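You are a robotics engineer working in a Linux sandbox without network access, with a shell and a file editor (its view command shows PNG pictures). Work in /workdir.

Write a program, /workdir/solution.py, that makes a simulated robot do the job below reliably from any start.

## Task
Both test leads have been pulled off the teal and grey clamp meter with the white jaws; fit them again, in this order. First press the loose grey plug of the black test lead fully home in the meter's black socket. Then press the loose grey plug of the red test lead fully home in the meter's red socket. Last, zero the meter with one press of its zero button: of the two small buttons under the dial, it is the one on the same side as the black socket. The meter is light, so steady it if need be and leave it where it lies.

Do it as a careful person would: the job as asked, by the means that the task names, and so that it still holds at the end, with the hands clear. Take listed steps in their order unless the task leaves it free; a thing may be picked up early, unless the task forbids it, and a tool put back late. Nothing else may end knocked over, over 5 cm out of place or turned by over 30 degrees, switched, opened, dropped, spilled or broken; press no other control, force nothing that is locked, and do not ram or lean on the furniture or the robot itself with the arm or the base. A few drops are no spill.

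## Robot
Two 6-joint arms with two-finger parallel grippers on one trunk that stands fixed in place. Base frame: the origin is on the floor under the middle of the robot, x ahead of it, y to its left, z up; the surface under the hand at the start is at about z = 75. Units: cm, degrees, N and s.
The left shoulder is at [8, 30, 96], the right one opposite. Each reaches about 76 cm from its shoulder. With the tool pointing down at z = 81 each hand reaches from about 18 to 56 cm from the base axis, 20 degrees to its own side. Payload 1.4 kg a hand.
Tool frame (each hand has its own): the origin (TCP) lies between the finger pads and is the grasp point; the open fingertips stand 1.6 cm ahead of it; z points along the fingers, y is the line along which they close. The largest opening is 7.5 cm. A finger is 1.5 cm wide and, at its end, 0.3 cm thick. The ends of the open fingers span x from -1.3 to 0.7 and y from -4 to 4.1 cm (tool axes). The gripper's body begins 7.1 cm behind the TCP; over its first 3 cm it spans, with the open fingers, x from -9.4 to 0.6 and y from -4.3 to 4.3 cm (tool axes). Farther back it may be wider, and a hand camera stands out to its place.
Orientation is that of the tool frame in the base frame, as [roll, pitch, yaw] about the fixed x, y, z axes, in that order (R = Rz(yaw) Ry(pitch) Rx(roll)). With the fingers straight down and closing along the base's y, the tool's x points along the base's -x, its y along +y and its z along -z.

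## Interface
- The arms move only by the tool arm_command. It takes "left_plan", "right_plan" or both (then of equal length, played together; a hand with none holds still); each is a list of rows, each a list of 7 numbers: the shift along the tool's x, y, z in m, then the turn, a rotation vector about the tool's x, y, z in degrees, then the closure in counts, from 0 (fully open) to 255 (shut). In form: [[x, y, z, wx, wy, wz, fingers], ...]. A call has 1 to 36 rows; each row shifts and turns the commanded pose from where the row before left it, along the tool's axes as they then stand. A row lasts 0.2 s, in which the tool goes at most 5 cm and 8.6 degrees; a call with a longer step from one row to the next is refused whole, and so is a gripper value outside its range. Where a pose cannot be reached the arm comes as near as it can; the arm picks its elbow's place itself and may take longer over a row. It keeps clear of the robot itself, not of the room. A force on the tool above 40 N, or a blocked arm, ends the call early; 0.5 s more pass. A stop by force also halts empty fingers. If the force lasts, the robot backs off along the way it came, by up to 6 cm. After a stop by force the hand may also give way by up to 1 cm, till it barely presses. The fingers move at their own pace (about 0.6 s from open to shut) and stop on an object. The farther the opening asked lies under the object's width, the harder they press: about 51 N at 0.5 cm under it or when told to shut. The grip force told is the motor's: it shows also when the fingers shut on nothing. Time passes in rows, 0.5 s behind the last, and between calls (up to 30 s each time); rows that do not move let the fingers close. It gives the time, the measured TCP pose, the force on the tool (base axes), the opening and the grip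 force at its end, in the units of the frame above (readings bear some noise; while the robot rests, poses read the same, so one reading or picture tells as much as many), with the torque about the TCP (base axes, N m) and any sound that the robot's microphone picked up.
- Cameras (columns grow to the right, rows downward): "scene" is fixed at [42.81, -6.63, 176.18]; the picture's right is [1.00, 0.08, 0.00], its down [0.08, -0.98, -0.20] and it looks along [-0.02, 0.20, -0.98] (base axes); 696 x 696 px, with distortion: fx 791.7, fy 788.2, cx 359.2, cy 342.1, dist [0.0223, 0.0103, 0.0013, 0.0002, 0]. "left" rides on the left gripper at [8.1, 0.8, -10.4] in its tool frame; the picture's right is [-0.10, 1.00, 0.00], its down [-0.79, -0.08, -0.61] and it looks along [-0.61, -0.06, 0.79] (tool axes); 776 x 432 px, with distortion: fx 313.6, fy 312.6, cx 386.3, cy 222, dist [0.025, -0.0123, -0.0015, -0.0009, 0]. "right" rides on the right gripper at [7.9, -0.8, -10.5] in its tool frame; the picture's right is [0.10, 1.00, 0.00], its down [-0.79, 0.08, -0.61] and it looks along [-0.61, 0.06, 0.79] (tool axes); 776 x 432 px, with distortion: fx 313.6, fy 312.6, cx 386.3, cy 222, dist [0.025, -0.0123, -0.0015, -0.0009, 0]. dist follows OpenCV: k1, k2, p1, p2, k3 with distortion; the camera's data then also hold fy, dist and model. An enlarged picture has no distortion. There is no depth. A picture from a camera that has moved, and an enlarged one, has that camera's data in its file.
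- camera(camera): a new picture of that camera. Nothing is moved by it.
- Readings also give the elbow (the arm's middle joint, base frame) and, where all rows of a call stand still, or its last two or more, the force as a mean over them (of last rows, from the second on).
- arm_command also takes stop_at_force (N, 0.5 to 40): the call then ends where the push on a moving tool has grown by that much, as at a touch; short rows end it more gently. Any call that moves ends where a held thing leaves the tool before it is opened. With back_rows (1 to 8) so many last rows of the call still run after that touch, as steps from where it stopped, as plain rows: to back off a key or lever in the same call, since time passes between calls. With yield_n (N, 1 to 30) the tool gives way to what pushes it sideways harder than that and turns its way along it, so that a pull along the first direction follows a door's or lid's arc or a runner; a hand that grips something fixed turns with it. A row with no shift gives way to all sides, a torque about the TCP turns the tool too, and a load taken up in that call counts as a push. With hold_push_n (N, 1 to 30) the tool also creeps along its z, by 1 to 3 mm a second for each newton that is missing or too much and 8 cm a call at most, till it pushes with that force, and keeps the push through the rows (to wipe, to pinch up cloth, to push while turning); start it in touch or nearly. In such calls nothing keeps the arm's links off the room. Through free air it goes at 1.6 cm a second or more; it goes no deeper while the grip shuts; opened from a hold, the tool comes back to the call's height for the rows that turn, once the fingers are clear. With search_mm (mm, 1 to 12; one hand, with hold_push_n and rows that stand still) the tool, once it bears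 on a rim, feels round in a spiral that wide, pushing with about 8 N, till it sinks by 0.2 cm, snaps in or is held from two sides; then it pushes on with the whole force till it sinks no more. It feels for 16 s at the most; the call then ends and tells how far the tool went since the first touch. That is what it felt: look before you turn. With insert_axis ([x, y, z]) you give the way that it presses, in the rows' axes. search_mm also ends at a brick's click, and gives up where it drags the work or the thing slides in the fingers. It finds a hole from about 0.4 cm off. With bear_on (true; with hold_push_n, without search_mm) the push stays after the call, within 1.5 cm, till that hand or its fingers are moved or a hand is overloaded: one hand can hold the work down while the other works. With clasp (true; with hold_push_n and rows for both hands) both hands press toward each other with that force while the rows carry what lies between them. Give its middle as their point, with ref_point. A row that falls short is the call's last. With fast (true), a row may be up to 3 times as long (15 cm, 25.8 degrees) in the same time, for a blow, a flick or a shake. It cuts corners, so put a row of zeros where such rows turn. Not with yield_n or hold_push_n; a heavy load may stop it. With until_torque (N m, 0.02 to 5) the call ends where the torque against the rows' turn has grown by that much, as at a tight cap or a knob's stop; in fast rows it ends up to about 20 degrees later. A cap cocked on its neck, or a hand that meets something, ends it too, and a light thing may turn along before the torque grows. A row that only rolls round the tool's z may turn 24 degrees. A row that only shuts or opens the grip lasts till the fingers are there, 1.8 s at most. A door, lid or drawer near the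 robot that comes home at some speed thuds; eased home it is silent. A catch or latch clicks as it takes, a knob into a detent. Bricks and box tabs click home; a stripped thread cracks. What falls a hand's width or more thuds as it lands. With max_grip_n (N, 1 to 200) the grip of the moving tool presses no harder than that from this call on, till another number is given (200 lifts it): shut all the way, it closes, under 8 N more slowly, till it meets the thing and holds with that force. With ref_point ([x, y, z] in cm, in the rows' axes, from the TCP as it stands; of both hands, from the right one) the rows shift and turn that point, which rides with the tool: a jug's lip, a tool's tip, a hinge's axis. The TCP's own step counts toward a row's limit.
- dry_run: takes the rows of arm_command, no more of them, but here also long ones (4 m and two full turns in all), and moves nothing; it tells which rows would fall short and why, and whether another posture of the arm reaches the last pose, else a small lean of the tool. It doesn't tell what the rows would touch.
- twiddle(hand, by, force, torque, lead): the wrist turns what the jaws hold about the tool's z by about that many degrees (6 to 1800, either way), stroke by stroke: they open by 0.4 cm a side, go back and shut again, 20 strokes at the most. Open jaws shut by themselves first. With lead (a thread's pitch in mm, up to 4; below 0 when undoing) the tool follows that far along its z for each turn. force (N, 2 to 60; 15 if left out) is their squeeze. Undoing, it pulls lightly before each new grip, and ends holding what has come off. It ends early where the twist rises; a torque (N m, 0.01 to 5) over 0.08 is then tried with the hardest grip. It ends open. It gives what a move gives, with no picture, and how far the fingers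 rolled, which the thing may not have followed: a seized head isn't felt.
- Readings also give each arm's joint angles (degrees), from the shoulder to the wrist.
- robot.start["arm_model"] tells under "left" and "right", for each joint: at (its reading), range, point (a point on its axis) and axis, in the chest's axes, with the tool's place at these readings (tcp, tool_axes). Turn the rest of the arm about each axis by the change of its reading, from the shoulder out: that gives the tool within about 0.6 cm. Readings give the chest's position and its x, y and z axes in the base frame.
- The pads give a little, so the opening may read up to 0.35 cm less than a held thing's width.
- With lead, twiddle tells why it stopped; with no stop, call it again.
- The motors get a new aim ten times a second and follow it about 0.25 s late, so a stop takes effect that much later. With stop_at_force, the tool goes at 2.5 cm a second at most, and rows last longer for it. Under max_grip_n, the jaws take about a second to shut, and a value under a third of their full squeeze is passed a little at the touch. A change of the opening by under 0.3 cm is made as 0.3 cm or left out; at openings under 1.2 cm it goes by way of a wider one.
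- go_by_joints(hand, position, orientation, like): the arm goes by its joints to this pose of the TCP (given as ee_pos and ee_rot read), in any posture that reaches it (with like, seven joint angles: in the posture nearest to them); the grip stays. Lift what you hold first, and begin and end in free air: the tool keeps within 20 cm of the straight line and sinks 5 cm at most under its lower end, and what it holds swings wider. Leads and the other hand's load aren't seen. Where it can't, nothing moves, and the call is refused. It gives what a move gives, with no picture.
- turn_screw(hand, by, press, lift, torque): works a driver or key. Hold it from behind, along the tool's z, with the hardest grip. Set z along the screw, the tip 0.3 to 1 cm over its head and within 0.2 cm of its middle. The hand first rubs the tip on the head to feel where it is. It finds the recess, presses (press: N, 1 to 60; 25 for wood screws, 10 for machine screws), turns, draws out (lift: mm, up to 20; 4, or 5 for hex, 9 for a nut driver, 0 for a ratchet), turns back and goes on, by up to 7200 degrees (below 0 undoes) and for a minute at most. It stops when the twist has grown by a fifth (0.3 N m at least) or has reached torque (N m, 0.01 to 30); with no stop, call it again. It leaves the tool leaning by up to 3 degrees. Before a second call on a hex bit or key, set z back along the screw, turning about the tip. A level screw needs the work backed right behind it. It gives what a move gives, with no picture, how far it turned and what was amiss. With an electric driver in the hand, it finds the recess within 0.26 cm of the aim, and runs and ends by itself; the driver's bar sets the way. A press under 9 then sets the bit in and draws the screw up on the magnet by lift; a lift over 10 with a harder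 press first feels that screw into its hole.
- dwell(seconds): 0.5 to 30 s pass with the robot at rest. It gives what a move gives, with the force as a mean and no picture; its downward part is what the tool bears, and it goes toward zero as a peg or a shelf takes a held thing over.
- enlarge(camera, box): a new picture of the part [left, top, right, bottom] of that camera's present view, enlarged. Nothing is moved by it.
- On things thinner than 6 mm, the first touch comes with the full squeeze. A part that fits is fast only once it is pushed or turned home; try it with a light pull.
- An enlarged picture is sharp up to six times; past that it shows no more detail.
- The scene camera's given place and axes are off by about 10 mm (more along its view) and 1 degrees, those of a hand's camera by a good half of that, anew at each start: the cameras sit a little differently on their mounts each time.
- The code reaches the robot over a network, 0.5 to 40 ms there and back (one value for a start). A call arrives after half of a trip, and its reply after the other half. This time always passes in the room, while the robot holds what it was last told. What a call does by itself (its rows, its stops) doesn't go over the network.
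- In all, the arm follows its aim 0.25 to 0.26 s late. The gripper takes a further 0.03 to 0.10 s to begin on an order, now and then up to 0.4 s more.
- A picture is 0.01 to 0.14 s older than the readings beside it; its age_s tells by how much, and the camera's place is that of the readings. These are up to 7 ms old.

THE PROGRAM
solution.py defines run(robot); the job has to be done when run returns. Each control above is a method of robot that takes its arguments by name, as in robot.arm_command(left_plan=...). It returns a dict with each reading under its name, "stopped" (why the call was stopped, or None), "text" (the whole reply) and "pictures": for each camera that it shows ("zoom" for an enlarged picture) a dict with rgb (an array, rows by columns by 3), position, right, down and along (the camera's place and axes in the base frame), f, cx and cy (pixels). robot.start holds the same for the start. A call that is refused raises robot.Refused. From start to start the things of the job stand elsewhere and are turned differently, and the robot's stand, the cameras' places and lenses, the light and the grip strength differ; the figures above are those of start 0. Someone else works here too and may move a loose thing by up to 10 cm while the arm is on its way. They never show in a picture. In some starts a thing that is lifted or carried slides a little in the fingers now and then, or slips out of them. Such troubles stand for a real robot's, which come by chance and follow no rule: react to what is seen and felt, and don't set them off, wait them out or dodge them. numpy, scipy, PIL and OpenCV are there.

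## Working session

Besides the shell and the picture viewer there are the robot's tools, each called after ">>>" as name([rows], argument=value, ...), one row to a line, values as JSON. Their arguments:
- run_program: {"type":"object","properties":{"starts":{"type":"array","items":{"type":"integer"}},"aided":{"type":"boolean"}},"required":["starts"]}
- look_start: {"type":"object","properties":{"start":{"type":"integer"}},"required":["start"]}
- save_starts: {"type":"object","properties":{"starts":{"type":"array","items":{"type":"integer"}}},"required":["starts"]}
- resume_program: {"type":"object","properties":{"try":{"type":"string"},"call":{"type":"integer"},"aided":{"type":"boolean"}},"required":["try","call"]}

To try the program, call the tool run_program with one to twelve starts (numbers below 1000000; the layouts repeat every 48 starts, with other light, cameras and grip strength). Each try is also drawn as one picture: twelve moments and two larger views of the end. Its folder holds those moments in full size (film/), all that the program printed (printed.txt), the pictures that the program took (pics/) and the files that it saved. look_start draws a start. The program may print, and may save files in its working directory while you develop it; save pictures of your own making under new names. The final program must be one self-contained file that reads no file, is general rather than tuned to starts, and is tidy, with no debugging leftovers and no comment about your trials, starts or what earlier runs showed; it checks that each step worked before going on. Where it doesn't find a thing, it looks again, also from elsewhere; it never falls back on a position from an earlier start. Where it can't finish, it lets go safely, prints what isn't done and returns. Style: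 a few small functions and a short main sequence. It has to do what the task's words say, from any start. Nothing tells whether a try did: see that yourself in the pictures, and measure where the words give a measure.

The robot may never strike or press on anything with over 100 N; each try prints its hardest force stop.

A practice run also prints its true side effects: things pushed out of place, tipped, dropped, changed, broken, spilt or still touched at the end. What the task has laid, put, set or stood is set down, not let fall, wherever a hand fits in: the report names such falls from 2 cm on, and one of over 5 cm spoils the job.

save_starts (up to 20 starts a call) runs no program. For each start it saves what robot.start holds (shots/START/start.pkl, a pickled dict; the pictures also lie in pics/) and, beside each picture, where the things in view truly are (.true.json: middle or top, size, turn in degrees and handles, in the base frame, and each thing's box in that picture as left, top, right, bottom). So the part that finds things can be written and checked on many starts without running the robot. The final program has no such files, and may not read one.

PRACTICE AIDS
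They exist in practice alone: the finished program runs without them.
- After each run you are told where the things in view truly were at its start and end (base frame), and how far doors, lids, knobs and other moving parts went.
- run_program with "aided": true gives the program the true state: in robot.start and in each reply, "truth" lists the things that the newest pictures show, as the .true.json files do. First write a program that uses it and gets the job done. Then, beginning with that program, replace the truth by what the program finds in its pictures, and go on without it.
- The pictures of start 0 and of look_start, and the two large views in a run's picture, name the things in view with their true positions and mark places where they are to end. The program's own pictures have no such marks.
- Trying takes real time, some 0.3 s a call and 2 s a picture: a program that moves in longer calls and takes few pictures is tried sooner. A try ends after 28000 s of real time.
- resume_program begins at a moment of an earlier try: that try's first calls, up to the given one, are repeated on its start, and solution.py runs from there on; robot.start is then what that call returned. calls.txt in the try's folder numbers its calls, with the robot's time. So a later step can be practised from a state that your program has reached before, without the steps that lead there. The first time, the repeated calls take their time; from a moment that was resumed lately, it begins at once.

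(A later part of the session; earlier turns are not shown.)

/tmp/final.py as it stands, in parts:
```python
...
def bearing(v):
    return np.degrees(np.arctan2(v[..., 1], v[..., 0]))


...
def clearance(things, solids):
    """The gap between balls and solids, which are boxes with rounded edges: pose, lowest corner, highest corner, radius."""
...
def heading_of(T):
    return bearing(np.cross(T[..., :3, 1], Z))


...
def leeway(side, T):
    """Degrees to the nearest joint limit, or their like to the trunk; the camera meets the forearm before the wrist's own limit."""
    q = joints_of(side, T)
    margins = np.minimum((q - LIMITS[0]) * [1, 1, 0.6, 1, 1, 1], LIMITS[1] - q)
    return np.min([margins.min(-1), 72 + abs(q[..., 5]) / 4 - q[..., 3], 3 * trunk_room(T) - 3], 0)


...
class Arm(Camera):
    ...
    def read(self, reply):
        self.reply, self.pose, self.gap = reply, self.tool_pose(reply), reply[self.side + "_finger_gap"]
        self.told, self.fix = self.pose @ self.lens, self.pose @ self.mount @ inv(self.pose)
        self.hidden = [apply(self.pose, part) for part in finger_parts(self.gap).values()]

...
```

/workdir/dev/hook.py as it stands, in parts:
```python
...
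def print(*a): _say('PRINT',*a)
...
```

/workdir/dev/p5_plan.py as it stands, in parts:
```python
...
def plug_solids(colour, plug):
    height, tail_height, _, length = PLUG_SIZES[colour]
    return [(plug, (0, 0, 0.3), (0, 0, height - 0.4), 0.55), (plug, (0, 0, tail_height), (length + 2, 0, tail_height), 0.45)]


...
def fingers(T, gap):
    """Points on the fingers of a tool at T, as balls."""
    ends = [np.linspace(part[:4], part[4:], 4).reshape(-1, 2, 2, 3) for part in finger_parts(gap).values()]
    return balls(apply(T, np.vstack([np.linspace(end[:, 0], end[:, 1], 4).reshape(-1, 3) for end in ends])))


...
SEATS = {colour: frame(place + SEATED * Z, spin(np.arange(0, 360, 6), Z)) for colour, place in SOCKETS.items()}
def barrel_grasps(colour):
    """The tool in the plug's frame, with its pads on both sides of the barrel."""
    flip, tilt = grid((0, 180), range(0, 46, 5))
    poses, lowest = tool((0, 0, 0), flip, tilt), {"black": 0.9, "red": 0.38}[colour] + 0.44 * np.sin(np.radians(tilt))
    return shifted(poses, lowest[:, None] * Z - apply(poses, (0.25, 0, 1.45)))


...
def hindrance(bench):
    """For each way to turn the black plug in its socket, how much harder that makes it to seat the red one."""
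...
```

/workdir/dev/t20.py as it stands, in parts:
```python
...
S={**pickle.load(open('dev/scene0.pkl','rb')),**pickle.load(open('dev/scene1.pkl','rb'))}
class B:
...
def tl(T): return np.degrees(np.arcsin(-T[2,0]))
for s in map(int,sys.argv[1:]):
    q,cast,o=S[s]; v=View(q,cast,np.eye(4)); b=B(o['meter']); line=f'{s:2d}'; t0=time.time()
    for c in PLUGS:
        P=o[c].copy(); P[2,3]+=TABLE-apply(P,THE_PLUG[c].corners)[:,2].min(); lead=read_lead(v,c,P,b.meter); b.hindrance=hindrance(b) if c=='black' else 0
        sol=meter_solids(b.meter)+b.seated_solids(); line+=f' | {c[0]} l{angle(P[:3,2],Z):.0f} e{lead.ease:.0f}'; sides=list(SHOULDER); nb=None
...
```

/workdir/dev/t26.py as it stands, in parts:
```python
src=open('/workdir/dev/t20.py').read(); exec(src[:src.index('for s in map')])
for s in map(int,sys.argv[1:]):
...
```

```bash
cd /workdir; cat > dev/t27.py <<'EOF'
src=open('/workdir/dev/t20.py').read(); exec(src[:src.index('for s in map')])
np.set_printoptions(linewidth=250)
for s in map(int,sys.argv[1:]):
    q,cast,o=S[s]; b=B(o['meter']); print(s,'meter',b.meter[:2,3].round(),bearing(b.meter[:3,0]).round())
    print('hindrance',dict(zip(range(0,360,18),hindrance(b)[::3].round().astype(int).tolist())))
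    seats=SEATS['red'][::3]; tools=barrel_grasps('red')[:10]; poses=seats@tools[:,None]
    hs=heading_of(b.meter@poses[0]).round().astype(int); k=np.argsort(hs); k=k[abs(hs[k])<115]
    print('heading',hs[k])
    cl=clearance(fingers(poses,1.4),plug_solids('black',SEATS['black'][0])[:1])
    for t in range(1,10,2):
        print(t*5,'L',leeway('left',b.meter@poses[t,k]).round().astype(int).clip(0,99),'R',leeway('right',b.meter@poses[t,k]).round().astype(int).clip(0,99),'cl',(cl[t,k]*10).round().astype(int))
EOF
python3 dev/t27.py 44 45 10
```

```text
44 meter [57. -8.] 88.0
hindrance {0: 0, 18: 0, 36: 0, 54: 0, 72: 0, 90: 0, 108: 0, 126: 0, 144: 0, 162: 3, 180: 17, 198: 17, 216: 17, 234: 17, 252: 17, 270: 17, 288: 17, 306: 17, 324: 17, 342: 0}
heading [-110  -92  -74  -56  -38  -20   -2   16   34   52   70   88  106]
5 L [0 0 0 0 0 0 0 0 0 0 0 0 0] R [0 0 0 0 0 0 0 0 0 0 0 0 0] cl [ 4  5  2  3  6  9 12  9  6  3  2  5  4]
15 L [0 0 0 0 0 0 0 0 0 0 0 0 0] R [0 0 0 0 0 0 0 0 0 0 0 0 0] cl [4 4 3 1 3 5 8 5 3 1 3 4 4]
25 L [0 0 0 0 0 0 0 0 0 0 0 0 0] R [ 0  0  0  0  0  0 10 13 13  9  0  0  0] cl [ 5  5  4 -1 -1  1  5  1 -1 -1  4  5  5]
35 L [0 0 0 0 0 0 0 0 0 0 0 0 0] R [ 0  0  0  0  1 19 26 28 28 25 17  0  0] cl [ 5  6  3 -1 -3 -4  2 -4 -3 -1  3  6  5]
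45 L [ 0  0  0 15 19 17  7  0  0  0  0  0  0] R [ 0  0  0  0 13 28 36 39 38 35 26  8  0] cl [ 5  6  4  0 -4 -4  2 -4 -4  0  4  6  5]
45 meter [54. -7.] 92.0
hindrance {0: 1, 18: 1, 36: 0, 54: 0, 72: 0, 90: 0, 108: 0, 126: 0, 144: 0, 162: 0, 180: 4, 198: 4, 216: 20, 234: 20, 252: 20, 270: 20, 288: 20, 306: 20, 324: 20, 342: 2}
heading [-106  -88  -70  -52  -34  -16    2   20   38   56   74   92  110]
5 L [0 0 0 0 0 0 0 0 0 0 0 0 0] R [0 0 0 0 0 0 0 0 0 0 0 0 0] cl [ 4  5  2  3  6  9 12  9  6  3  2  5  4]
15 L [0 0 0 0 0 0 0 0 0 0 0 0 0] R [0 0 0 0 0 0 0 0 0 0 0 0 0] cl [4 4 3 1 3 5 8 5 3 1 3 4 4]
25 L [0 0 0 0 0 0 0 0 0 0 0 0 0] R [ 0  0  0  0  0 11 17 19 18 15  7  0  0] cl [ 5  5  4 -1 -1  1  5  1 -1 -1  4  5  5]
35 L [ 0  0  6 14 16 13  0  0  0  0  0  0  0] R [ 0  0  0  0 13 24 30 32 32 28 21  5  0] cl [ 5  6  3 -1 -3 -4  2 -4 -3 -1  3  6  5]
45 L [ 0  5 22 28 30 27 19  0  0  0  0  0  0] R [ 0  0  0  0 21 33 39 42 41 37 29 13  0] cl [ 5  6  4  0 -4 -4  2 -4 -4  0  4  6  5]
10 meter [65.  1.] -180.0
hindrance {0: 0, 18: 0, 36: 0, 54: 0, 72: 0, 90: 0, 108: 0, 126: 0, 144: 0, 162: 0, 180: 0, 198: 2, 216: 2, 234: 20, 252: 20, 270: 20, 288: 20, 306: 20, 324: 20, 342: 2}
heading [-108  -90  -72  -54  -36  -18    0   18   36   54   72   90  108]
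5 L [0 0 0 0 0 0 0 0 0 0 0 0 0] R [0 0 0 0 0 0 0 0 0 0 0 0 0] cl [-5  2 -5 -1  1  4  5  2  3  6  9 12  9]
15 L [0 0 0 0 0 0 0 0 0 0 0 0 0] R [0 0 0 0 0 0 0 0 0 0 0 0 0] cl [ 0  4  0 -1  2  4  4  3  1  3  5  8  5]
25 L [0 0 0 0 0 0 0 0 0 0 0 0 0] R [0 0 0 0 0 0 0 0 0 0 0 0 0] cl [ 5  8  5  3  3  5  5  4 -1 -1  1  5  1]
35 L [0 0 0 0 0 0 0 0 0 0 0 0 0] R [0 0 0 0 0 0 0 0 0 0 0 0 0] cl [ 8 11  8  5  4  5  6  3 -1 -3 -4  2 -4]
45 L [ 0  0  0 14 21 21 16  0  0  0  0  0  0] R [ 0  0  0  0  0  0  0 10 11  2  0  0  0] cl [10 12 10  7  5  5  6  4  0 -4 -4  2 -4]
```

```bash
cd /workdir; ls; ls dev; wc -l dev/p*.py; ls runs | tail -20
```

```text
dev
pics
runs
shots
solution.py
start0
viz
base.py
build.sh
dbg.py
e1.py
e2.py
e3.py
e4.py
e5.py
e6.py
e7.py
e_coll.py
ecommon.py
ed.py
hook.py
lim.sh
old_p2_shapes.py
old_p3_vision.py
p1_geom.py
p2_shapes.py
p3_vision.py
p4_arm.py
p5_plan.py
p6_job.py
s.sh
scene0.pkl
scene1.pkl
sheet.py
show.py
t1.py
t10.py
t11.py
t12.py
t13.py
t14.py
t15.py
t16.py
t17.py
t18.py
t19.py
t2.py
t20.py
t21.py
t22.py
t23.py
t24.py
t25.py
t26.py
t27.py
t3.py
t4.py
t5.py
t6.py
t7.py
t8.py
t9.py
tab.py
v1
   94 dev/p1_geom.py
   55 dev/p2_shapes.py
  392 dev/p3_vision.py
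  187 dev/p4_arm.py
  306 dev/p5_plan.py
  356 dev/p6_job.py
 1390 total
010_start4
011_start13
011_start17
011_start2
011_start22
011_start27
011_start28
011_start41
011_start44
012_start1
012_start13
012_start4
013_start0
013_start4
014_start0
015_start12
015_start13
015_start2
015_start7
016_start0
```

```bash
cd /workdir; cat dev/p1_geom.py; cat dev/p2_shapes.py
```

```text
"""Fits both test leads to the clamp meter, black before red, and then presses its zero button."""
from itertools import product
from typing import Callable, NamedTuple

import cv2
import numpy as np
from scipy.optimize import least_squares, nnls
from scipy.spatial.transform import Rotation

X, Y, Z = np.eye(3)
inv, norm = np.linalg.inv, np.linalg.norm


class Trouble(Exception):
    """A step did not work this time."""


def need(value, trouble):
    if value is None or isinstance(value, (bool, np.bool_)) and not value:
        raise Trouble(trouble)
    return value


# ---------------------------------------------------------------- geometry (cm, degrees; poses may come in stacks)

def unit(v):
    return v / norm(v, axis=-1, keepdims=True)


def turn(vector):
    return Rotation.from_rotvec(np.reshape(vector, (-1, 3)), degrees=True).as_matrix().reshape(*np.shape(vector), 3)


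def spin(degrees, axis):
    return turn(np.multiply.outer(degrees, axis))


def turn_of(R):
    return Rotation.from_matrix(R).as_rotvec(degrees=True)


def frame(origin=(0, 0, 0), R=np.eye(3)):
    T = np.zeros((*np.broadcast_shapes(np.shape(origin)[:-1], R.shape[:-2]), 4, 4))
    T[..., :3, :3], T[..., :3, 3], T[..., 3, 3] = R, origin, 1
    return T


def apply(T, points):
    origin = T[..., :3, 3] if np.ndim(points) == 1 else T[..., None, :3, 3]
    return np.asarray(points, float) @ T[..., :3, :3].swapaxes(-1, -2) + origin


def shifted(T, by):
    return frame(T[..., :3, 3] + by, T[..., :3, :3])


def angle(a, b):
    return np.degrees(np.arccos(np.clip((unit(a) * unit(b)).sum(-1), -1, 1)))


def degrees_between(A, B):
    return np.degrees(np.arccos(np.clip(((A * B)[..., :3, :3].sum((-1, -2)) - 1) / 2, -1, 1)))


def bearing(v):
    return np.degrees(np.arctan2(v[..., 1], v[..., 0]))


def ramp(value, zero, one):
    return np.clip((value - zero) / (one - zero), 0, 1)


def grid(*axes):
    """Every combination of the values, one array for each axis."""
    return np.array(list(product(*axes)), float).T


def balls(points, radius=0.0):
    return np.concatenate([points, np.broadcast_to(radius, points.shape[:-1])[..., None]], -1)


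def clearance(things, solids):
    """The gap between balls and solids, which are boxes with rounded edges: pose, lowest corner, highest corner, radius."""
    gaps = np.full(things.shape[:-2], np.inf)
    for pose, low, high, radius in solids:
        local = apply(inv(pose), things[..., :3])
        beyond = np.maximum(low - local, local - high)
        gaps = np.minimum(gaps, (norm(np.maximum(beyond, 0), axis=-1) + np.minimum(beyond.max(-1), 0) - things[..., 3]).min(-1) - radius)
    return gaps


def apart(a, b):
    a, b = a[..., :, None, :], b[..., None, :, :]
    return (norm(a[..., :3] - b[..., :3], axis=-1) - a[..., 3] - b[..., 3]).min((-1, -2))


# ---------------------------------------------------------------- shapes, as sets of convex parts

def rings(profile, axis=Z, origin=(0, 0, 0)):
    """A turned part from (place along the axis, radius) pairs."""
    a = np.linspace(0, 2 * np.pi, 32, endpoint=False)[:, None]
    circle = np.cos(a) * Y + np.sin(a) * np.cross(axis, Y)
    return np.vstack([origin + s * axis + r * circle for s, r in profile])


def block(xs, ys, zs):
    return np.array(list(product(xs, ys, zs)), float)


def plug_parts(height, tail_height, neck, length):
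    """Origin under the barrel, z up the barrel, x along the tail."""
    up = tail_height * Z
    return {"barrel": rings([(0, 0.35), (0.2, 0.55), (height - 0.229, 0.55), (height - 0.023, 0.416)]),
            "cap": rings([(height - 0.023, 0.416), (height, 0.416)]),
            "neck": rings([(0, 0.513), (neck, 0.513), (neck + 0.218, 0.394)], X, up),
            "tail": rings([(neck + 0.218, 0.394), (length, 0.295)], X, up),
            "lead": rings([(length, 0.18), (length + 0.7, 0.18)], X, up)}


def finger_parts(gap):
    """Both fingers in the tool frame: the slim end of each, and its thick root."""
    def section(side, z, front, thickness):
        pad, rear = gap / 2 + 0.015 * (1.45 - z), -0.57 - 0.79 * (1.45 - z)
        return [(front, side * pad, z), (front, side * (pad + thickness), z), (rear, side * pad, z), (rear, side * (pad + 0.3), z)]

    parts = {}
    for side in (-1, 1):
        kink = section(side, -1.264, 0.705, 0.726)
        parts["end", side] = np.array(section(side, 1.45, 0.69, 0.288) + kink)
        parts["root", side] = np.array(kink + section(side, -3.15, 0.79, 1.392))
    return parts


TABLE = 75.0
PLUG_SIZES = {"black": (2.903, 2.38, 1.613, 3.24), "red": (1.591, 1.061, 2.066, 4.105)}
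BODY = ("barrel", "neck", "tail")
PLUGS = {colour: plug_parts(*sizes) for colour, sizes in PLUG_SIZES.items()}

# The meter's origin is on its face between the sockets, with x toward the jaws and z out of the face.
SOCKETS = {"black": 0.99 * Y, "red": -1.21 * Y}
SEATED = 0.2
ZERO = np.array([3.5, 1.1, 0.146])
METER = {**{colour: rings([(0, 0.54), (0.08, 0.54)], Z, place) for colour, place in SOCKETS.items()},
         "zero": block((3.15, 3.85), (0.305, 1.895), (0, 0.146)),
         "hold": block((3.15, 3.85), (-1.895, -0.305), (0, 0.146)),
         "dial": rings([(0, 1.627), (0.55, 1.627)], Z, 6.5 * X),
         "bezel": block((9.96, 13.05), (-2.4, 2.4), (0, 0.05)),
         "screen": block((10.3, 12.705), (-2.056, 2.056), (0.05,)),
         "panel": np.vstack([block((x,), (-y, y), (-0.155, 0)) for x, y in ((-1.26, 2.16), (4.09, 2.487), (13.5, 2.62))])}
```

```bash
cd /workdir; cat dev/p3_vision.py
```

```text
# ---------------------------------------------------------------- pictures

def wood_pixels(log):
    warm, green = log[..., 0] - log[..., 2], log[..., 1] - (log[..., 0] + log[..., 2]) / 2
    return (warm > 0.12) & (warm < 0.75) & (abs(green) < 0.12) & (log[..., 1] > 4.3), warm, green


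def colour_cast(picture):
    """Gains that give the bench's wood the same hue in every camera."""
    wood, warm, green = wood_pixels(np.log(picture["rgb"] + 8.0))
    warm, green = np.median(warm[wood]) - 0.29, np.median(green[wood]) - 0.02
    return np.exp([-warm / 2, -green, warm / 2])


class View:
    """An enlarged picture, colour-balanced, with its pinhole camera."""

    def __init__(self, picture, cast, fix):
        self.axes = np.array([picture["right"], picture["down"], picture["along"]]) @ fix[:3, :3].T
        self.position = apply(fix, picture["position"])
        self.f, self.centre = picture["f"], np.array([picture["cx"], picture["cy"]])
        rgb = cv2.GaussianBlur(((picture["rgb"] + 8.0) * cast).astype(np.float32), (0, 0), 0.8)
        wood = wood_pixels(np.log(rgb[::3, ::3]))[0]
        self.rgb = rgb / (np.median(rgb[::3, ::3, 1][wood]) if wood.mean() > 0.05 else 170)
        self.size = np.array(rgb.shape[1::-1])
        self.hidden = []

    def project(self, points):
        p = (points - self.position) @ self.axes.T
        return self.f * p[..., :2] / np.maximum(p[..., 2:], 0.5) + self.centre

    def scale(self, point):
        """Pixels per cm at a point."""
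        return self.f / max((point - self.position) @ self.axes[2], 0.5)

    def on_level(self, pixel, height):
        ray = np.append((pixel - self.centre) / self.f, 1) @ self.axes
        return self.position + ray * (height - self.position[2]) / min(ray[2], -0.05)

    def sample(self, pixels):
        pixels = pixels.astype(np.float32)
        return cv2.remap(self.rgb, pixels[..., 0], pixels[..., 1], cv2.INTER_LINEAR, borderMode=cv2.BORDER_REPLICATE)

    def hull(self, pose, part):
        """Outline of a convex part: its vertex numbers and their pixels."""
        pixels = self.project(apply(pose, part))
        order = cv2.convexHull(pixels.astype(np.float32), returnPoints=False)[:, 0]
        return order, pixels[order]

    def hide(self, pose, parts):
        self.hidden += [self.hull(pose, part)[1] for part in parts]


def colours(rgb):
    """How much each pixel looks grey, red, dark, teal and wooden, from 0 to 1."""
    r, g, b = np.moveaxis(np.log(rgb), -1, 0)
    warm, green = r - b, g - (r + b) / 2
    plain = ramp(warm, 0.12, 0.0) * ramp(warm, -0.75, -0.55) * ramp(abs(green), 0.16, 0.10)
    return {"grey": plain * ramp(g, -1.25, -0.9),
            "red": ramp(r - g, 0.25, 0.45),
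            "black": ramp(np.maximum(r, g), -0.55, -0.95) * ramp(g - r, 0.55, 0.35),
            "teal": ramp(g - r, 0.3, 0.55) * ramp(b - g, 0.4, 0.25),
            "wood": ramp(warm, 0.05, 0.17) * ramp(r - g, 0.4, 0.28) * ramp(g, -0.9, -0.6)}


def outside(polygon, pixels):
    """Signed distance of pixels from a convex polygon, positive outside."""
    edges = np.roll(polygon, -1, 0) - polygon
    normals = edges[:, ::-1] * [1, -1] / (norm(edges, axis=1)[:, None] + 1e-9)
    return (pixels @ normals.T - (polygon * normals).sum(1)).max(1)


def outline(view, pose, parts, name, step, covers=()):
    """Samples along the visible outline of one part: model points and outward normals in the picture."""
    order, polygon = view.hull(pose, parts[name])
    edges = np.roll(polygon, -1, 0) - polygon
    lengths = norm(edges, axis=1)
    ends = np.cumsum(lengths)
    scale = view.scale(apply(pose, parts[name].mean(0)))
    along = np.arange(step * scale / 2, ends[-1], step * scale)[:2000]
    k = np.searchsorted(ends, along)
    share = (1 - (ends[k] - along) / lengths[k])[:, None]
    points = parts[name][order[k]] * (1 - share) + parts[name][np.roll(order, -1)[k]] * share
    pixels = view.project(apply(pose, points))
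    seen = ((pixels > 4) & (pixels < view.size - 5)).all(1)
    for cover in covers:
        seen &= outside(view.hull(pose, parts[cover])[1], pixels) > 0.02 * scale
    for cover in view.hidden:
        seen &= outside(cover, pixels) > 0.06 * scale
    return points[seen], (edges[k][:, ::-1] * [1, -1] / lengths[k, None])[seen]


def find_edges(view, pixels, normals, reach, rate):
    """Along each normal, the offset of the best edge within reach, and how good it is."""
    offsets = np.arange(-np.ceil(reach) - 4, np.ceil(reach) + 5)
    strip = view.sample(pixels[:, None] + offsets[:, None] * normals[:, None])
    inner, outer = strip[:, :-6], strip[:, 6:]
    slope = norm(strip[:, 4:-2] - strip[:, 2:-4], axis=-1)
    peak = np.zeros(slope.shape, bool)
    peak[:, 1:-1] = (slope[:, 1:-1] >= slope[:, :-2]) & (slope[:, 1:-1] > slope[:, 2:])
    worth = peak * rate(inner, outer) * slope / (slope + 0.12)
    k = (worth * np.exp(-0.5 * (offsets[3:-3] / reach) ** 2)).argmax(1).clip(1, slope.shape[1] - 2)
    rows = np.arange(len(k))
    before, at, after = slope[rows, k - 1], slope[rows, k], slope[rows, k + 1]
    return offsets[3:-3][k] + np.clip((after - before) / (4 * at - 2 * before - 2 * after + 1e-6), -0.5, 0.5), worth[rows, k]


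def match(view, pose, model, reach):
    """Model outline points, their normals, the edges found for them and the weights of these."""
    found = []
    for points, normals, rate in model(view, pose):
        if len(points):
            pixels = view.project(apply(pose, points))
            offsets, worth = find_edges(view, pixels, normals, reach, rate)
            found.append((points, normals, pixels + offsets[:, None] * normals, ramp(worth, 0.05, 0.3)))
    return [np.concatenate(column) for column in zip(*found)] if found else None


def fit(view, pose, model, reaches, slack=(3, 3, 3, 30, 30, 30), prior=None):
    """Pull a model onto the picture's edges; gives the pose, the share of its outline found, and the count."""
    prior = pose if prior is None else prior
    scale = view.scale(pose[:3, 3])
    for reach in reaches:
        reach = max(reach * scale, 2.5)
        found = match(view, pose, model, reach)
        if found is None or found[3].sum() < 8:
            return pose, 0.0, 0
        points, normals, edges, weights = found

        def moved(step):
            return pose @ frame(step[:3], turn(step[3:]))

        def misses(T):
            return ((view.project(apply(T, points)) - edges) * normals).sum(1)

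        def residuals(step):
            T = moved(step)
            drift = inv(prior) @ T
            miss = misses(T) / max(reach / 5, 0.6)
            return np.concatenate([np.sqrt(weights * np.log1p(miss ** 2)) * np.sign(miss),
                                   np.append(drift[:3, 3], turn_of(drift[:3, :3])) / slack])

        pose = moved(least_squares(residuals, np.zeros(6), method="lm", x_scale=[1, 1, 1, 20, 20, 20], max_nfev=60).x)
    good = weights * (abs(misses(pose)) < max(1.2, 0.02 * scale))
    return pose, good.mean(), good.sum()


def contrast(channels, sign):
    """Rates edges that get brighter (sign 1) or darker (sign -1) toward the outside."""
    def rate(inner, outer):
        return ramp(sign * np.log(outer[..., channels].mean(-1) / inner[..., channels].mean(-1)), 0.05, 0.3)
    return rate


def plug_model(colour):
    parts = PLUGS[colour]

    def body_edge(inner, outer):
        return colours(inner)["grey"] * (1 - 0.5 * colours(outer)["grey"])

    def cap_edge(inner, outer):
        return contrast([1], 1)(inner, outer) * (1 - 0.7 * colours(inner)["grey"] * colours(outer)["grey"] * ramp(inner[..., 1], 0.5, 0.8))

    def model(view, pose):
        for name in BODY:
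            yield *outline(view, pose, parts, name, 0.07, [n for n in parts if n != name]), body_edge
        if angle(pose[:3, 2], view.position - apply(pose, parts["cap"].mean(0))) < 82:
            yield *outline(view, pose, parts, "cap", 0.06), cap_edge
    return model


def meter_model(view, pose):
    def on_panel(inner, outer):
        return contrast([1, 2], 1)(inner, outer) * colours(outer)["grey"]

    def panel_edge(inner, outer):
        return colours(inner)["grey"] * contrast([0], -1)(inner, outer) * ramp(np.log(outer[..., 1] / outer[..., 0]), 0.1, 0.3)

    for name in ("black", "red", "zero", "hold"):
        yield *outline(view, pose, METER, name, 0.08, ["dial"]), on_panel
    yield *outline(view, pose, METER, "dial", 0.3), on_panel
    yield *outline(view, pose, METER, "bezel", 0.3, ["dial"]), on_panel
    yield *outline(view, pose, METER, "screen", 0.3, ["dial"]), contrast([1], -1)
    points, normals = outline(view, pose, METER, "panel", 0.15, ["dial", "zero", "hold"])
    keep = (points[:, 0] < 9.5) & ((points[:, 0] > -0.9) | (abs(points[:, 1]) < 1.8))
    yield points[keep], normals[keep], panel_edge


def finger_model(gap):
    parts = finger_parts(gap)

    def edge(inner, outer):
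        return np.maximum(contrast([0], 1)(inner, outer), contrast([2], 1)(inner, outer)) * ramp(inner.max(-1), 0.75, 0.55)

    def model(view, pose):
        for name in parts:
            points, normals = outline(view, pose, parts, name, 0.06, [n for n in parts if n != name])
            keep = points[:, 2] > -1.6
            yield points[keep], normals[keep], edge
    return model


def stencils(view, pose, parts, density, extent):
    """A function that draws the mask of some parts, with density pixels per cm, centred on the pose's origin."""
    half, k = int(extent * density), density / view.scale(pose[:3, 3])
    polygons = {name: (view.hull(pose, part)[1] - view.project(pose[:3, 3])) * k + half for name, part in parts.items()}

    def mask(*names, grow=0):
        drawn = np.zeros((2 * half + 1, 2 * half + 1), np.uint8)
        for name in names:
            cv2.fillConvexPoly(drawn, np.round(polygons[name] * 16).astype(np.int32), 1, shift=4)
        return cv2.dilate(drawn, np.ones((3, 3), np.uint8), iterations=round(grow * density)).astype(np.float32)
    return mask


def spread(mask, least=1):
    return mask / max(mask.sum(), least)


def plug_pattern(colour):
    def pattern(view, pose, density):
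        mask = stencils(view, pose, PLUGS[colour], density, 5.5)
        cap = mask("cap") * (angle(pose[:3, 2], view.position - pose[:3, 3]) < 82)
        body, lead = spread(mask(*BODY) * (1 - cap)), mask("lead") * (1 - mask(*BODY))
        around = spread(mask(*BODY, grow=0.4) * (1 - mask(*PLUGS[colour])))
        return {"grey": 0.7 * body - 0.5 * around, "wood": 0.5 * around - 0.4 * body,
                colour: 0.3 * spread(cap, density ** 2 / 5) + 0.3 * spread(lead, density ** 2 / 8) - 0.5 * body}
    return pattern


def meter_pattern(view, pose, density):
    mask = stencils(view, pose, dict(METER, case=block((-2.2, 12), (-3, 3), (0,))), density, 15)
    dark = mask("black", "zero", "hold", "dial")
    face = spread(mask("panel") * (1 - dark) * (1 - mask("red", "bezel")))
    return {"grey": 0.4 * face - 0.2 * spread(dark), "teal": 0.4 * spread(mask("case") * (1 - mask("panel"))) - 0.4 * face,
            "red": 0.3 * spread(mask("red")) - 0.3 * face, "black": 0.15 * spread(mask("black")) + 0.15 * spread(mask("dial")) - 0.3 * face}


def attitudes(yaws, rolls=(0,), pitches=(0,)):
    yaw, roll, pitch = grid(yaws, rolls, pitches)
    return spin(yaw, Z) @ spin(pitch, Y) @ spin(roll, X)


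class Thing(NamedTuple):
    """How a thing is recognised: a coarse colour pattern finds it, an outline model gives its pose."""
    name: str
    pattern: Callable
    density: float
    attitudes: list
    model: Callable
    corners: np.ndarray
    height: float


RESTING, HANGING = attitudes(range(0, 360, 15), range(-80, 81, 20)), attitudes(range(0, 360, 15), range(-60, 61, 30), (30, 55, 80))
THE_METER = Thing("meter", meter_pattern, 5.0, [attitudes(range(0, 360, 5))], meter_model, block((-1.5, 7), (-2.5, 2.5), (0,)), TABLE + 3.1)
THE_PLUG = {colour: Thing(colour, plug_pattern(colour), 8.0, [RESTING, HANGING], plug_model(colour),
                          np.vstack([parts["barrel"][::4], parts["tail"][::4]]), TABLE) for colour, parts in PLUGS.items()}
LEAD_STEP = 0.7


def search(view, thing, place, turns, radius, density):
    """Slide the pattern of each attitude over the picture, within radius of place; gives (score, pose) pairs, best first."""
    k = density / view.scale(place)
    planes = colours(view.rgb)
    for plane, polygon in product(planes.values(), view.hidden):
        cv2.fillConvexPoly(plane, np.round(polygon).astype(np.int32), 0)
    planes = {name: cv2.resize(plane, None, fx=k, fy=k, interpolation=cv2.INTER_AREA) for name, plane in planes.items()}
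    reach, found = int(radius * density), []
    corner = np.round((view.project(place) + 0.5) * k - 0.5) - reach
    for R in turns:
        kernels = thing.pattern(view, frame(place, R), density)
        pad = len(kernels["grey"]) // 2
        window = np.float32([[1, 0, pad - corner[0]], [0, 1, pad - corner[1]]])
        area = cv2.warpAffine(np.dstack([planes[name] for name in kernels]), window, (2 * (reach + pad) + 1,) * 2)
        scores = cv2.matchTemplate(area, np.dstack(list(kernels.values())).astype(np.float32), cv2.TM_CCORR)
        for _ in range(2):
            _, score, _, spot = cv2.minMaxLoc(scores)
            found.append((score, frame(view.on_level((corner + spot + 0.5) / k - 0.5, place[2]), R)))
            cv2.circle(scores, spot, int(3 * density), -1, -1)
    return sorted(found, key=lambda pair: -pair[0])


def best_fit(view, model, guesses, reaches=(0.5, 0.4, 0.3, 0.2, 0.1, 0.05, 0.03), **options):
    return max((fit(view, guess, model, reaches, **options) for guess in guesses), key=lambda result: result[1] * result[2])


def wears_colour(view, colour, plug):
    """Whether the cap and the lead of a plug have this colour."""
    parts = PLUGS[colour]
    spots = np.vstack([0.5 * (parts[name] + parts[name].mean(0))[::8] for name in ("cap", "lead")])
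    return (colours(view.sample(view.project(apply(plug, spots))[None]))["red"].mean() > 0.3) == (colour == "red")


def trace_lead(view, colour, plug):
    """Follow a lead from its plug for as long as it shows; gives its points and how clearly each one shows."""
    r, g, _ = np.moveaxis(np.log(view.rgb), -1, 0)
    plane = (r - g if colour == "red" else -np.maximum(r, g) - colours(view.rgb)["teal"]).astype(np.float32)
    neck, end = view.project(apply(plug, block((0, PLUG_SIZES[colour][3]), (0,), (PLUG_SIZES[colour][1],))))
    paths, headings, scores = np.array([[[*end, 1]]]), np.radians([bearing(end - neck)]), np.zeros(1)
    best, bends, scale = (0, paths[0]), np.radians(np.arange(-24, 25, 6)), view.scale(plug[:3, 3])
    for _ in range(60):
        parents, bend = np.repeat(np.arange(len(scores)), len(bends)), np.tile(bends, len(scores))
        headings = headings[parents] + bend
        ahead = np.column_stack([np.cos(headings), np.sin(headings)]) * scale
        tips = paths[parents, -1, :2] + LEAD_STEP * ahead
        across = (tips[:, None] + np.array([[-0.45], [0], [0.45]]) * (ahead[:, None, ::-1] * [1, -1])).astype(np.float32)
        left, middle, right = cv2.remap(plane, across[..., 0], across[..., 1], cv2.INTER_LINEAR, borderMode=cv2.BORDER_REPLICATE).T
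        marks = np.column_stack([tips, ramp(middle - np.maximum(left, right), 0.05, 0.45)])
        scores = scores[parents] + marks[:, 2] - 0.35 - 2 * bend ** 2
        order = np.argsort(-scores)
        cells = np.round(np.column_stack([tips / scale / 0.15, headings / 0.2]))[order]
        keep = order[np.sort(np.unique(cells, axis=0, return_index=True)[1])[:150]]
        paths, headings, scores = np.concatenate([paths[parents[keep]], marks[keep, None]], 1), headings[keep], scores[keep]
        best = max(best, (scores[0], paths[0]), key=lambda pair: pair[0])
    return np.array([view.on_level(mark[:2], TABLE + 1.2) for mark in best[1]]), best[1][:, 2]


def bare_spots(view):
    """Places on the bench with nothing thicker than a lead around them."""
    places = block(np.arange(24, 56, 2), np.arange(-30, 31, 2), (TABLE,))
    scale = view.scale(places.mean(0))
    wood = cv2.blur(colours(view.rgb)["wood"], (int(1.5 * scale),) * 2) > 0.45
    room = cv2.distanceTransform(wood.astype(np.uint8), cv2.DIST_L2, 5) / scale
    columns, rows = np.clip(view.project(places), 0, view.size - 1).astype(int).T
    return places[room[rows, columns] >= min(5.5, room[rows, columns].max() - 1)]


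class Link:
    """The robot's controls, with a record of what its microphone has picked up."""

    def __init__(self, robot):
        self.robot, self.start, self.sounds = robot, robot.start, ""

    def call(self, control, **arguments):
        try:
            reply = getattr(self.robot, control)(**arguments)
        except self.robot.Refused as refusal:
            raise Trouble(f"the robot refused: {refusal}")
        self.sounds += " " + str(reply.get("heard") or "")
        return reply


class Camera:
    """A camera that takes enlarged pictures of given places and finds things in them."""

    def __init__(self, link, name):
        picture = link.start["pictures"][name]
        self.link, self.name, self.cast = link, name, colour_cast(picture)
        self.size, self.f, self.centre = np.array(picture["rgb"].shape[1::-1]), picture["f"], np.array([picture["cx"], picture["cy"]])
        self.told = frame(picture["position"], np.array([picture["right"], picture["down"], picture["along"]]).T)
        self.fix, self.hidden = np.eye(4), []

    def look(self, points, margin, covers=()):
        local = apply(inv(self.fix @ self.told), points)
        depth = np.maximum(local[:, 2:], 3)
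        pixels, margin = self.f * local[:, :2] / depth + self.centre, margin * self.f / np.median(depth)
        low, high = pixels.min(0) - margin, pixels.max(0) + margin
        half = self.size / 2 * np.clip(((high - low) / self.size).max(), 1 / 6, 1)
        middle = np.clip((low + high) / 2, half, self.size - half)
        reply = self.link.call("enlarge", camera=self.name, box=[int(round(v)) for v in (*(middle - half), *(middle + half))])
        view = View(reply["pictures"]["zoom"], self.cast, self.fix)
        view.hide(np.eye(4), [*self.hidden, *covers])
        return view

    def recognise(self, thing, guess, radius, covers=(), turns=()):
        """The thing's pose if it lies within radius of the guess, turned about as guessed or as in turns; else None."""
        view = self.look(apply(guess, thing.corners), radius, covers)
        nods, yaws = grid((-6, 0, 6), range(-12, 13, 4))
        near = spin(nods, view.axes[0]) @ guess[:3, :3] @ spin(yaws, Z)
        found = [pose for _, pose in search(view, thing, guess[:3, 3], [*near, *turns], radius, thing.density)[:5]]
        pose, share, count = best_fit(view, thing.model, [guess, frame(found[0][:3, 3], guess[:3, :3])] + found)
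        return pose if share > 0.6 and count > 40 and (thing is THE_METER or wears_colour(view, thing.name, pose)) else None

    def follow(self, thing, guess, covers=()):
        """The pose of a thing that is known to within a few millimetres, or None."""
        pose, share, count = best_fit(self.look(apply(guess, thing.corners), 0.8, covers), thing.model, [guess])
        return pose if share > 0.7 and count > 40 else self.recognise(thing, guess, 3.5, covers)

    def hunt(self, thing, xs, ys, radius, covers=()):
        """Go over a grid of cells, then look closely at the likeliest places; gives the thing's pose or None."""
        views = [(self.look(cell + block((-radius, radius), (-radius, radius), (0,)), 3, covers), cell) for cell in block(xs, ys, (thing.height,))]
        for turns in thing.attitudes:
            found, tried = [pair for view, cell in views for pair in search(view, thing, cell, turns[::2], radius + 0.5, 0.7 * thing.density)], []
            for _, guess in sorted(found, key=lambda pair: -pair[0]):
                if len(tried) < 6 and all(norm(guess[:3, 3] - place) > 3 for place in tried):
                    tried.append(guess[:3, 3])
                    pose = self.recognise(thing, guess, 2.5, covers, () if thing is THE_METER else turns)
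                    if pose is not None:
                        return pose
        return None
```

```bash
cd /workdir; cat dev/p4_arm.py
```

```text
# ---------------------------------------------------------------- the arms

SHOULDER = {"left": np.array([6.0, 30, 96]), "right": np.array([6.0, -30, 96])}
OTHER = {"left": "right", "right": "left"}
LINKS, HAND, WRIST_BEND = np.array([26.39, 25.22, 7.39]), np.array([4.4, 0, 16.72]), 13.78
LIMITS = np.array([[-120, -80, 10, -84, -80, -113], [120, 100, 150, 84, 80, 113]])
PLAY = np.array([0.7, 1.6, 1.2, 1.6, 1.4, 1.2])
STIFFNESS = np.array([1.4, 1.35, 1.35, 0.135, 0.135, 0.1])
DOWN = np.diag([-1.0, 1, -1])
TIP = np.array([0.69, 0, 1.45])
HOVER = 6.0
TRUNK = [(np.eye(4), (-50, -60, 0), (18, 60, 86.2), 0)] + [(frame(place), -96 * Z, 0 * Z, 8) for place in SHOULDER.values()]


def tool(origin, heading, tilt=0.0, roll=0.0):
    """A pose with the fingers down, leaning by tilt toward heading, that is, away from the hand's camera."""
    return frame(origin, spin(heading, Z) @ spin(tilt, -Y) @ spin(roll, X) @ DOWN)


def heading_of(T):
    return bearing(np.cross(T[..., :3, 1], Z))


def joints_of(side, T):
    """Swing, shoulder, elbow, and the wrist's pitch, yaw and roll for a tool pose; the elbow is 0 if out of reach."""
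    upper, fore, short = LINKS
    wrist = apply(T, -HAND) - SHOULDER[side]
    R = spin(bearing(wrist), -Z) @ T[..., :3, :3]
    pitch, yaw = np.arctan2(R[..., 0, 2], R[..., 2, 2]) % (2 * np.pi), np.arcsin(np.clip(R[..., 1, 2], -1, 1))
    out, up = norm(wrist[..., :2], axis=-1) - 2 - short * np.sin(pitch), wrist[..., 2] - short * np.cos(pitch)
    elbow = np.arccos(np.clip((out ** 2 + up ** 2 - upper ** 2 - fore ** 2) / (2 * upper * fore), -1, 1))
    shoulder = np.arctan2(out, up) - np.arctan2(fore * np.sin(elbow), upper + fore * np.cos(elbow))
    bend, roll = pitch - shoulder - elbow - np.radians(WRIST_BEND), np.arctan2(R[..., 1, 0], R[..., 1, 1])
    return np.stack([bearing(wrist), *np.degrees([shoulder, elbow, bend, yaw, roll])], -1)


def skeleton(side, joints):
    """The elbow and the two joints of the wrist."""
    slopes = np.cumsum(joints[..., 1:4] + WRIST_BEND * Z, -1)
    return apply(frame(SHOULDER[side], spin(joints[..., 0], Z)), np.cumsum(spin(slopes, Y) @ Z * LINKS[:, None], -2) + 2 * X)


def pose_at(side, joints):
    R = spin(joints[..., 0], Z) @ spin(joints[..., 1:4].sum(-1) + WRIST_BEND, Y) @ spin(joints[..., 4], -X) @ spin(joints[..., 5], Z)
    return frame(skeleton(side, joints)[..., 2, :] + R @ HAND, R)


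def trunk_room(T):
    return clearance(balls(apply(T, [(7.8, 0, -11), (-3.9, 0, -6.4), (-1.6, 0, -1.1)]), (1.5, 5.2, 2.6)), TRUNK)


def leeway(side, T):
    """Degrees to the nearest joint limit, or their like to the trunk; the camera meets the forearm before the wrist's own limit."""
    q = joints_of(side, T)
    margins = np.minimum((q - LIMITS[0]) * [1, 1, 0.6, 1, 1, 1], LIMITS[1] - q)
    return np.min([margins.min(-1), 72 + abs(q[..., 5]) / 4 - q[..., 3], 3 * trunk_room(T) - 3], 0)


def between(A, B, share):
    step = turn_of(A[:3, :3].T @ B[:3, :3])
    return frame(A[:3, 3] + np.multiply.outer(share, B[:3, 3] - A[:3, 3]), A[:3, :3] @ spin(share, step))


def steps(A, B, length, rotation=6.0):
    count = max(norm(B[:3, 3] - A[:3, 3]) / length, degrees_between(A, B) / rotation, 1e-6)
    return list(between(A, B, np.linspace(0, 1, int(np.ceil(count)) + 1)[1:]))


def paced(path, length, rotation):
    """Poses along a path, evenly spaced by at most length and rotation, with a gentle start and end."""
    sizes = np.maximum(norm(np.diff(path[:, :3, 3], axis=0), axis=1) / length, degrees_between(path[1:], path[:-1]) / rotation) + 1e-6
    ends = np.cumsum([0, *sizes])
    paces = np.cumsum([0.4] + [1] * int(ends[-1]) + [0.5, 0.2])
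    places = np.interp(paces * ends[-1] / paces[-1], ends, np.arange(len(ends))).clip(0, len(sizes) - 1e-9)
    return [between(path[int(place)], path[int(place) + 1], place % 1) for place in places]


def route(side, A, B):
    """The way from one pose to another by the joints, clear of the trunk and never lower than the straight way."""
    start, end = joints_of(side, np.array([A, B]))
    shares = np.linspace(0, 1, int(abs(end - start).max() / 2) + 3)[1:-1]
    path = pose_at(side, start + shares[:, None] * (end - start))
    path[:, 2, 3] = np.maximum(path[:, 2, 3], A[2, 3] + shares * (B[2, 3] - A[2, 3]))
    path[:, 0, 3] += np.maximum(0, min(2.5, trunk_room(A), trunk_room(B)) - trunk_room(path))
    return np.array([A, *path, B])


class Arm(Camera):
    """One arm with its camera: `aim` is the commanded pose, `pose` the one that is read, `held` that of a plug in the fingers."""

    def __init__(self, link, side):
        super().__init__(link, side)
        self.side, self.outward, self.opening = side, np.sign(SHOULDER[side][1]), 7.5
        self.mount, self.calibrated, self.senses, self.way, self.colour, self.held = np.eye(4), False, np.ones(6), None, None, None
        self.aim = self.tool_pose(link.start)
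        self.lens = inv(self.aim) @ self.told
        self.read(link.start)

    def tool_pose(self, reply):
        return frame(reply[self.side + "_ee_pos"], Rotation.from_euler("xyz", reply[self.side + "_ee_rot"], degrees=True).as_matrix())

    def read(self, reply):
        self.reply, self.pose, self.gap = reply, self.tool_pose(reply), reply[self.side + "_finger_gap"]
        self.told, self.fix = self.pose @ self.lens, self.pose @ self.mount @ inv(self.pose)
        self.hidden = [apply(self.pose, part) for part in finger_parts(self.gap).values()]

    def plan(self, poses):
        path, closure = np.array([self.aim, *poses]), int(np.clip(round(255 * (1 - self.opening / 7.5)), 0, 255))
        return {self.side + "_plan": [[*map(float, step[:3, 3] / 100), *map(float, turn_of(step[:3, :3])), closure] for step in inv(path[:-1]) @ path[1:]]}

    def play(self, poses):
        """Run through poses, one row each."""
        for first in range(0, len(poses), 36):
            self.read(self.link.call("arm_command", **self.plan(poses[first:first + 36])))
            fault = self.reply["stopped"] or "short by" in self.reply["text"] and "a pose is out of reach"
            self.aim = self.pose if fault else poses[first:first + 36][-1]
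            need(not fault, f"the {self.side} arm has stopped, as {fault}")

    def slide(self, shift, length=1.5):
        self.play(steps(self.aim, shifted(self.aim, shift), length))

    def travel(self, goal, length=4.0):
        self.play(paced(route(self.side, self.aim, goal), length, 2 * length))
        if norm(self.aim[:3, 3] - self.pose[:3, 3]) > 3.5 or degrees_between(self.aim, self.pose) > 9:
            self.aim = self.pose

    def park(self):
        rest = tool((25, 45 * self.outward, 94), 35 * self.outward, 15)
        if norm(self.aim[:3, 3] - rest[:3, 3]) > 3:
            self.travel(rest)

    def settle(self, goal, way):
        """Come to rest at goal with every joint's friction taken up as for going on along way."""
        aim = self.aim @ inv(self.pose) @ goal
        joints, further = joints_of(self.side, np.array([aim, shifted(aim, way)]))
        rates = further - joints + [0.15, 0.06, 0.15, -0.06, 0, 0.5]
        self.way, self.senses = way, np.sign(rates - 0.3 * np.sign(rates[0]) * np.eye(6)[4])
        before = pose_at(self.side, joints - self.senses * PLAY)
        self.play(steps(self.aim, before, 1.5) + [before, *between(before, aim, np.array([0.4, 0.7, 0.9, 1, 1]))])

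    def nudge(self, shift, length=0.5):
        """Shift the fingertips after settling, without turning any joint back."""
        joints = joints_of(self.side, self.aim)
        trials = pose_at(self.side, joints + np.diag(self.senses))
        effects = np.hstack([apply(trials, TIP) - apply(self.aim, TIP), 0.035 * turn_of(trials[:, :3, :3] @ self.aim[:3, :3].T)])
        goal = pose_at(self.side, joints + self.senses * nnls(effects.T, np.append(shift, np.zeros(3)))[0])
        self.play(steps(self.aim, goal, length) + [goal])

    def grip(self, opening):
        self.opening = opening
        self.play([self.aim] * 3)

    def release(self):
        """Open a little, and back off the way the hand came."""
        self.colour = self.held = None
        if self.opening == 0 and self.gap > 0.2:
            self.grip(min(7.5, 1.2 * self.gap + 0.6))
        if self.way is not None:
            way, self.way = self.way, None
            self.slide(-(HOVER - 1) * way, 1.0)

    def press(self, tip, forces, sound):
        """Bear straight down on what the tip touches, harder step by step, until the sound is heard; then ease off."""
        joints = joints_of(self.side, self.pose)
        sinks = apply(pose_at(self.side, joints), tip)[2] - apply(pose_at(self.side, joints + 0.1 * np.eye(6)), tip)[:, 2]
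        for force in forces:
            if sound not in self.link.sounds:
                goal = pose_at(self.side, joints + force * sinks / 100 / np.radians(0.1) / STIFFNESS)
                self.play(steps(self.aim, goal, 0.6, 2) + [goal])
        self.play(steps(self.aim, pose_at(self.side, joints), 1, 3))
        return sound in self.link.sounds

    def calibrate(self):
        """Find how the camera sits on its mount from the fingertips it shows, over a few backgrounds if need be."""
        self.opening, fits = 2.6, []
        for x, y, heading in ((33, 20, -30), (30, 12, -50), (38, 10, -30), (28, 26, 0)):
            if all(share < 0.85 for share, _ in fits):
                self.travel(tool((x, y * self.outward, 91), heading * self.outward, 5))
                self.fix, self.hidden = np.eye(4), []
                view = self.look(apply(self.pose, block((-1, 0.7), (-1.3, 1.3), (-0.5, 1.45))), 1.8)
                starts = self.pose @ frame(np.array([0 * X, 0.8 * X, -0.8 * X, 0.6 * Y, -0.6 * Y]))
                pose, share, _ = best_fit(view, finger_model(self.gap), starts, (1.0, 0.8, 0.5, 0.3, 0.2, 0.1, 0.05),
                                          slack=(1, 1, 1, 0.3, 0.3, 0.3), prior=self.pose)
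                fits.append((share, inv(pose) @ self.pose))
        self.mount, self.calibrated = max(fits, key=lambda pair: pair[0])[1], True
```

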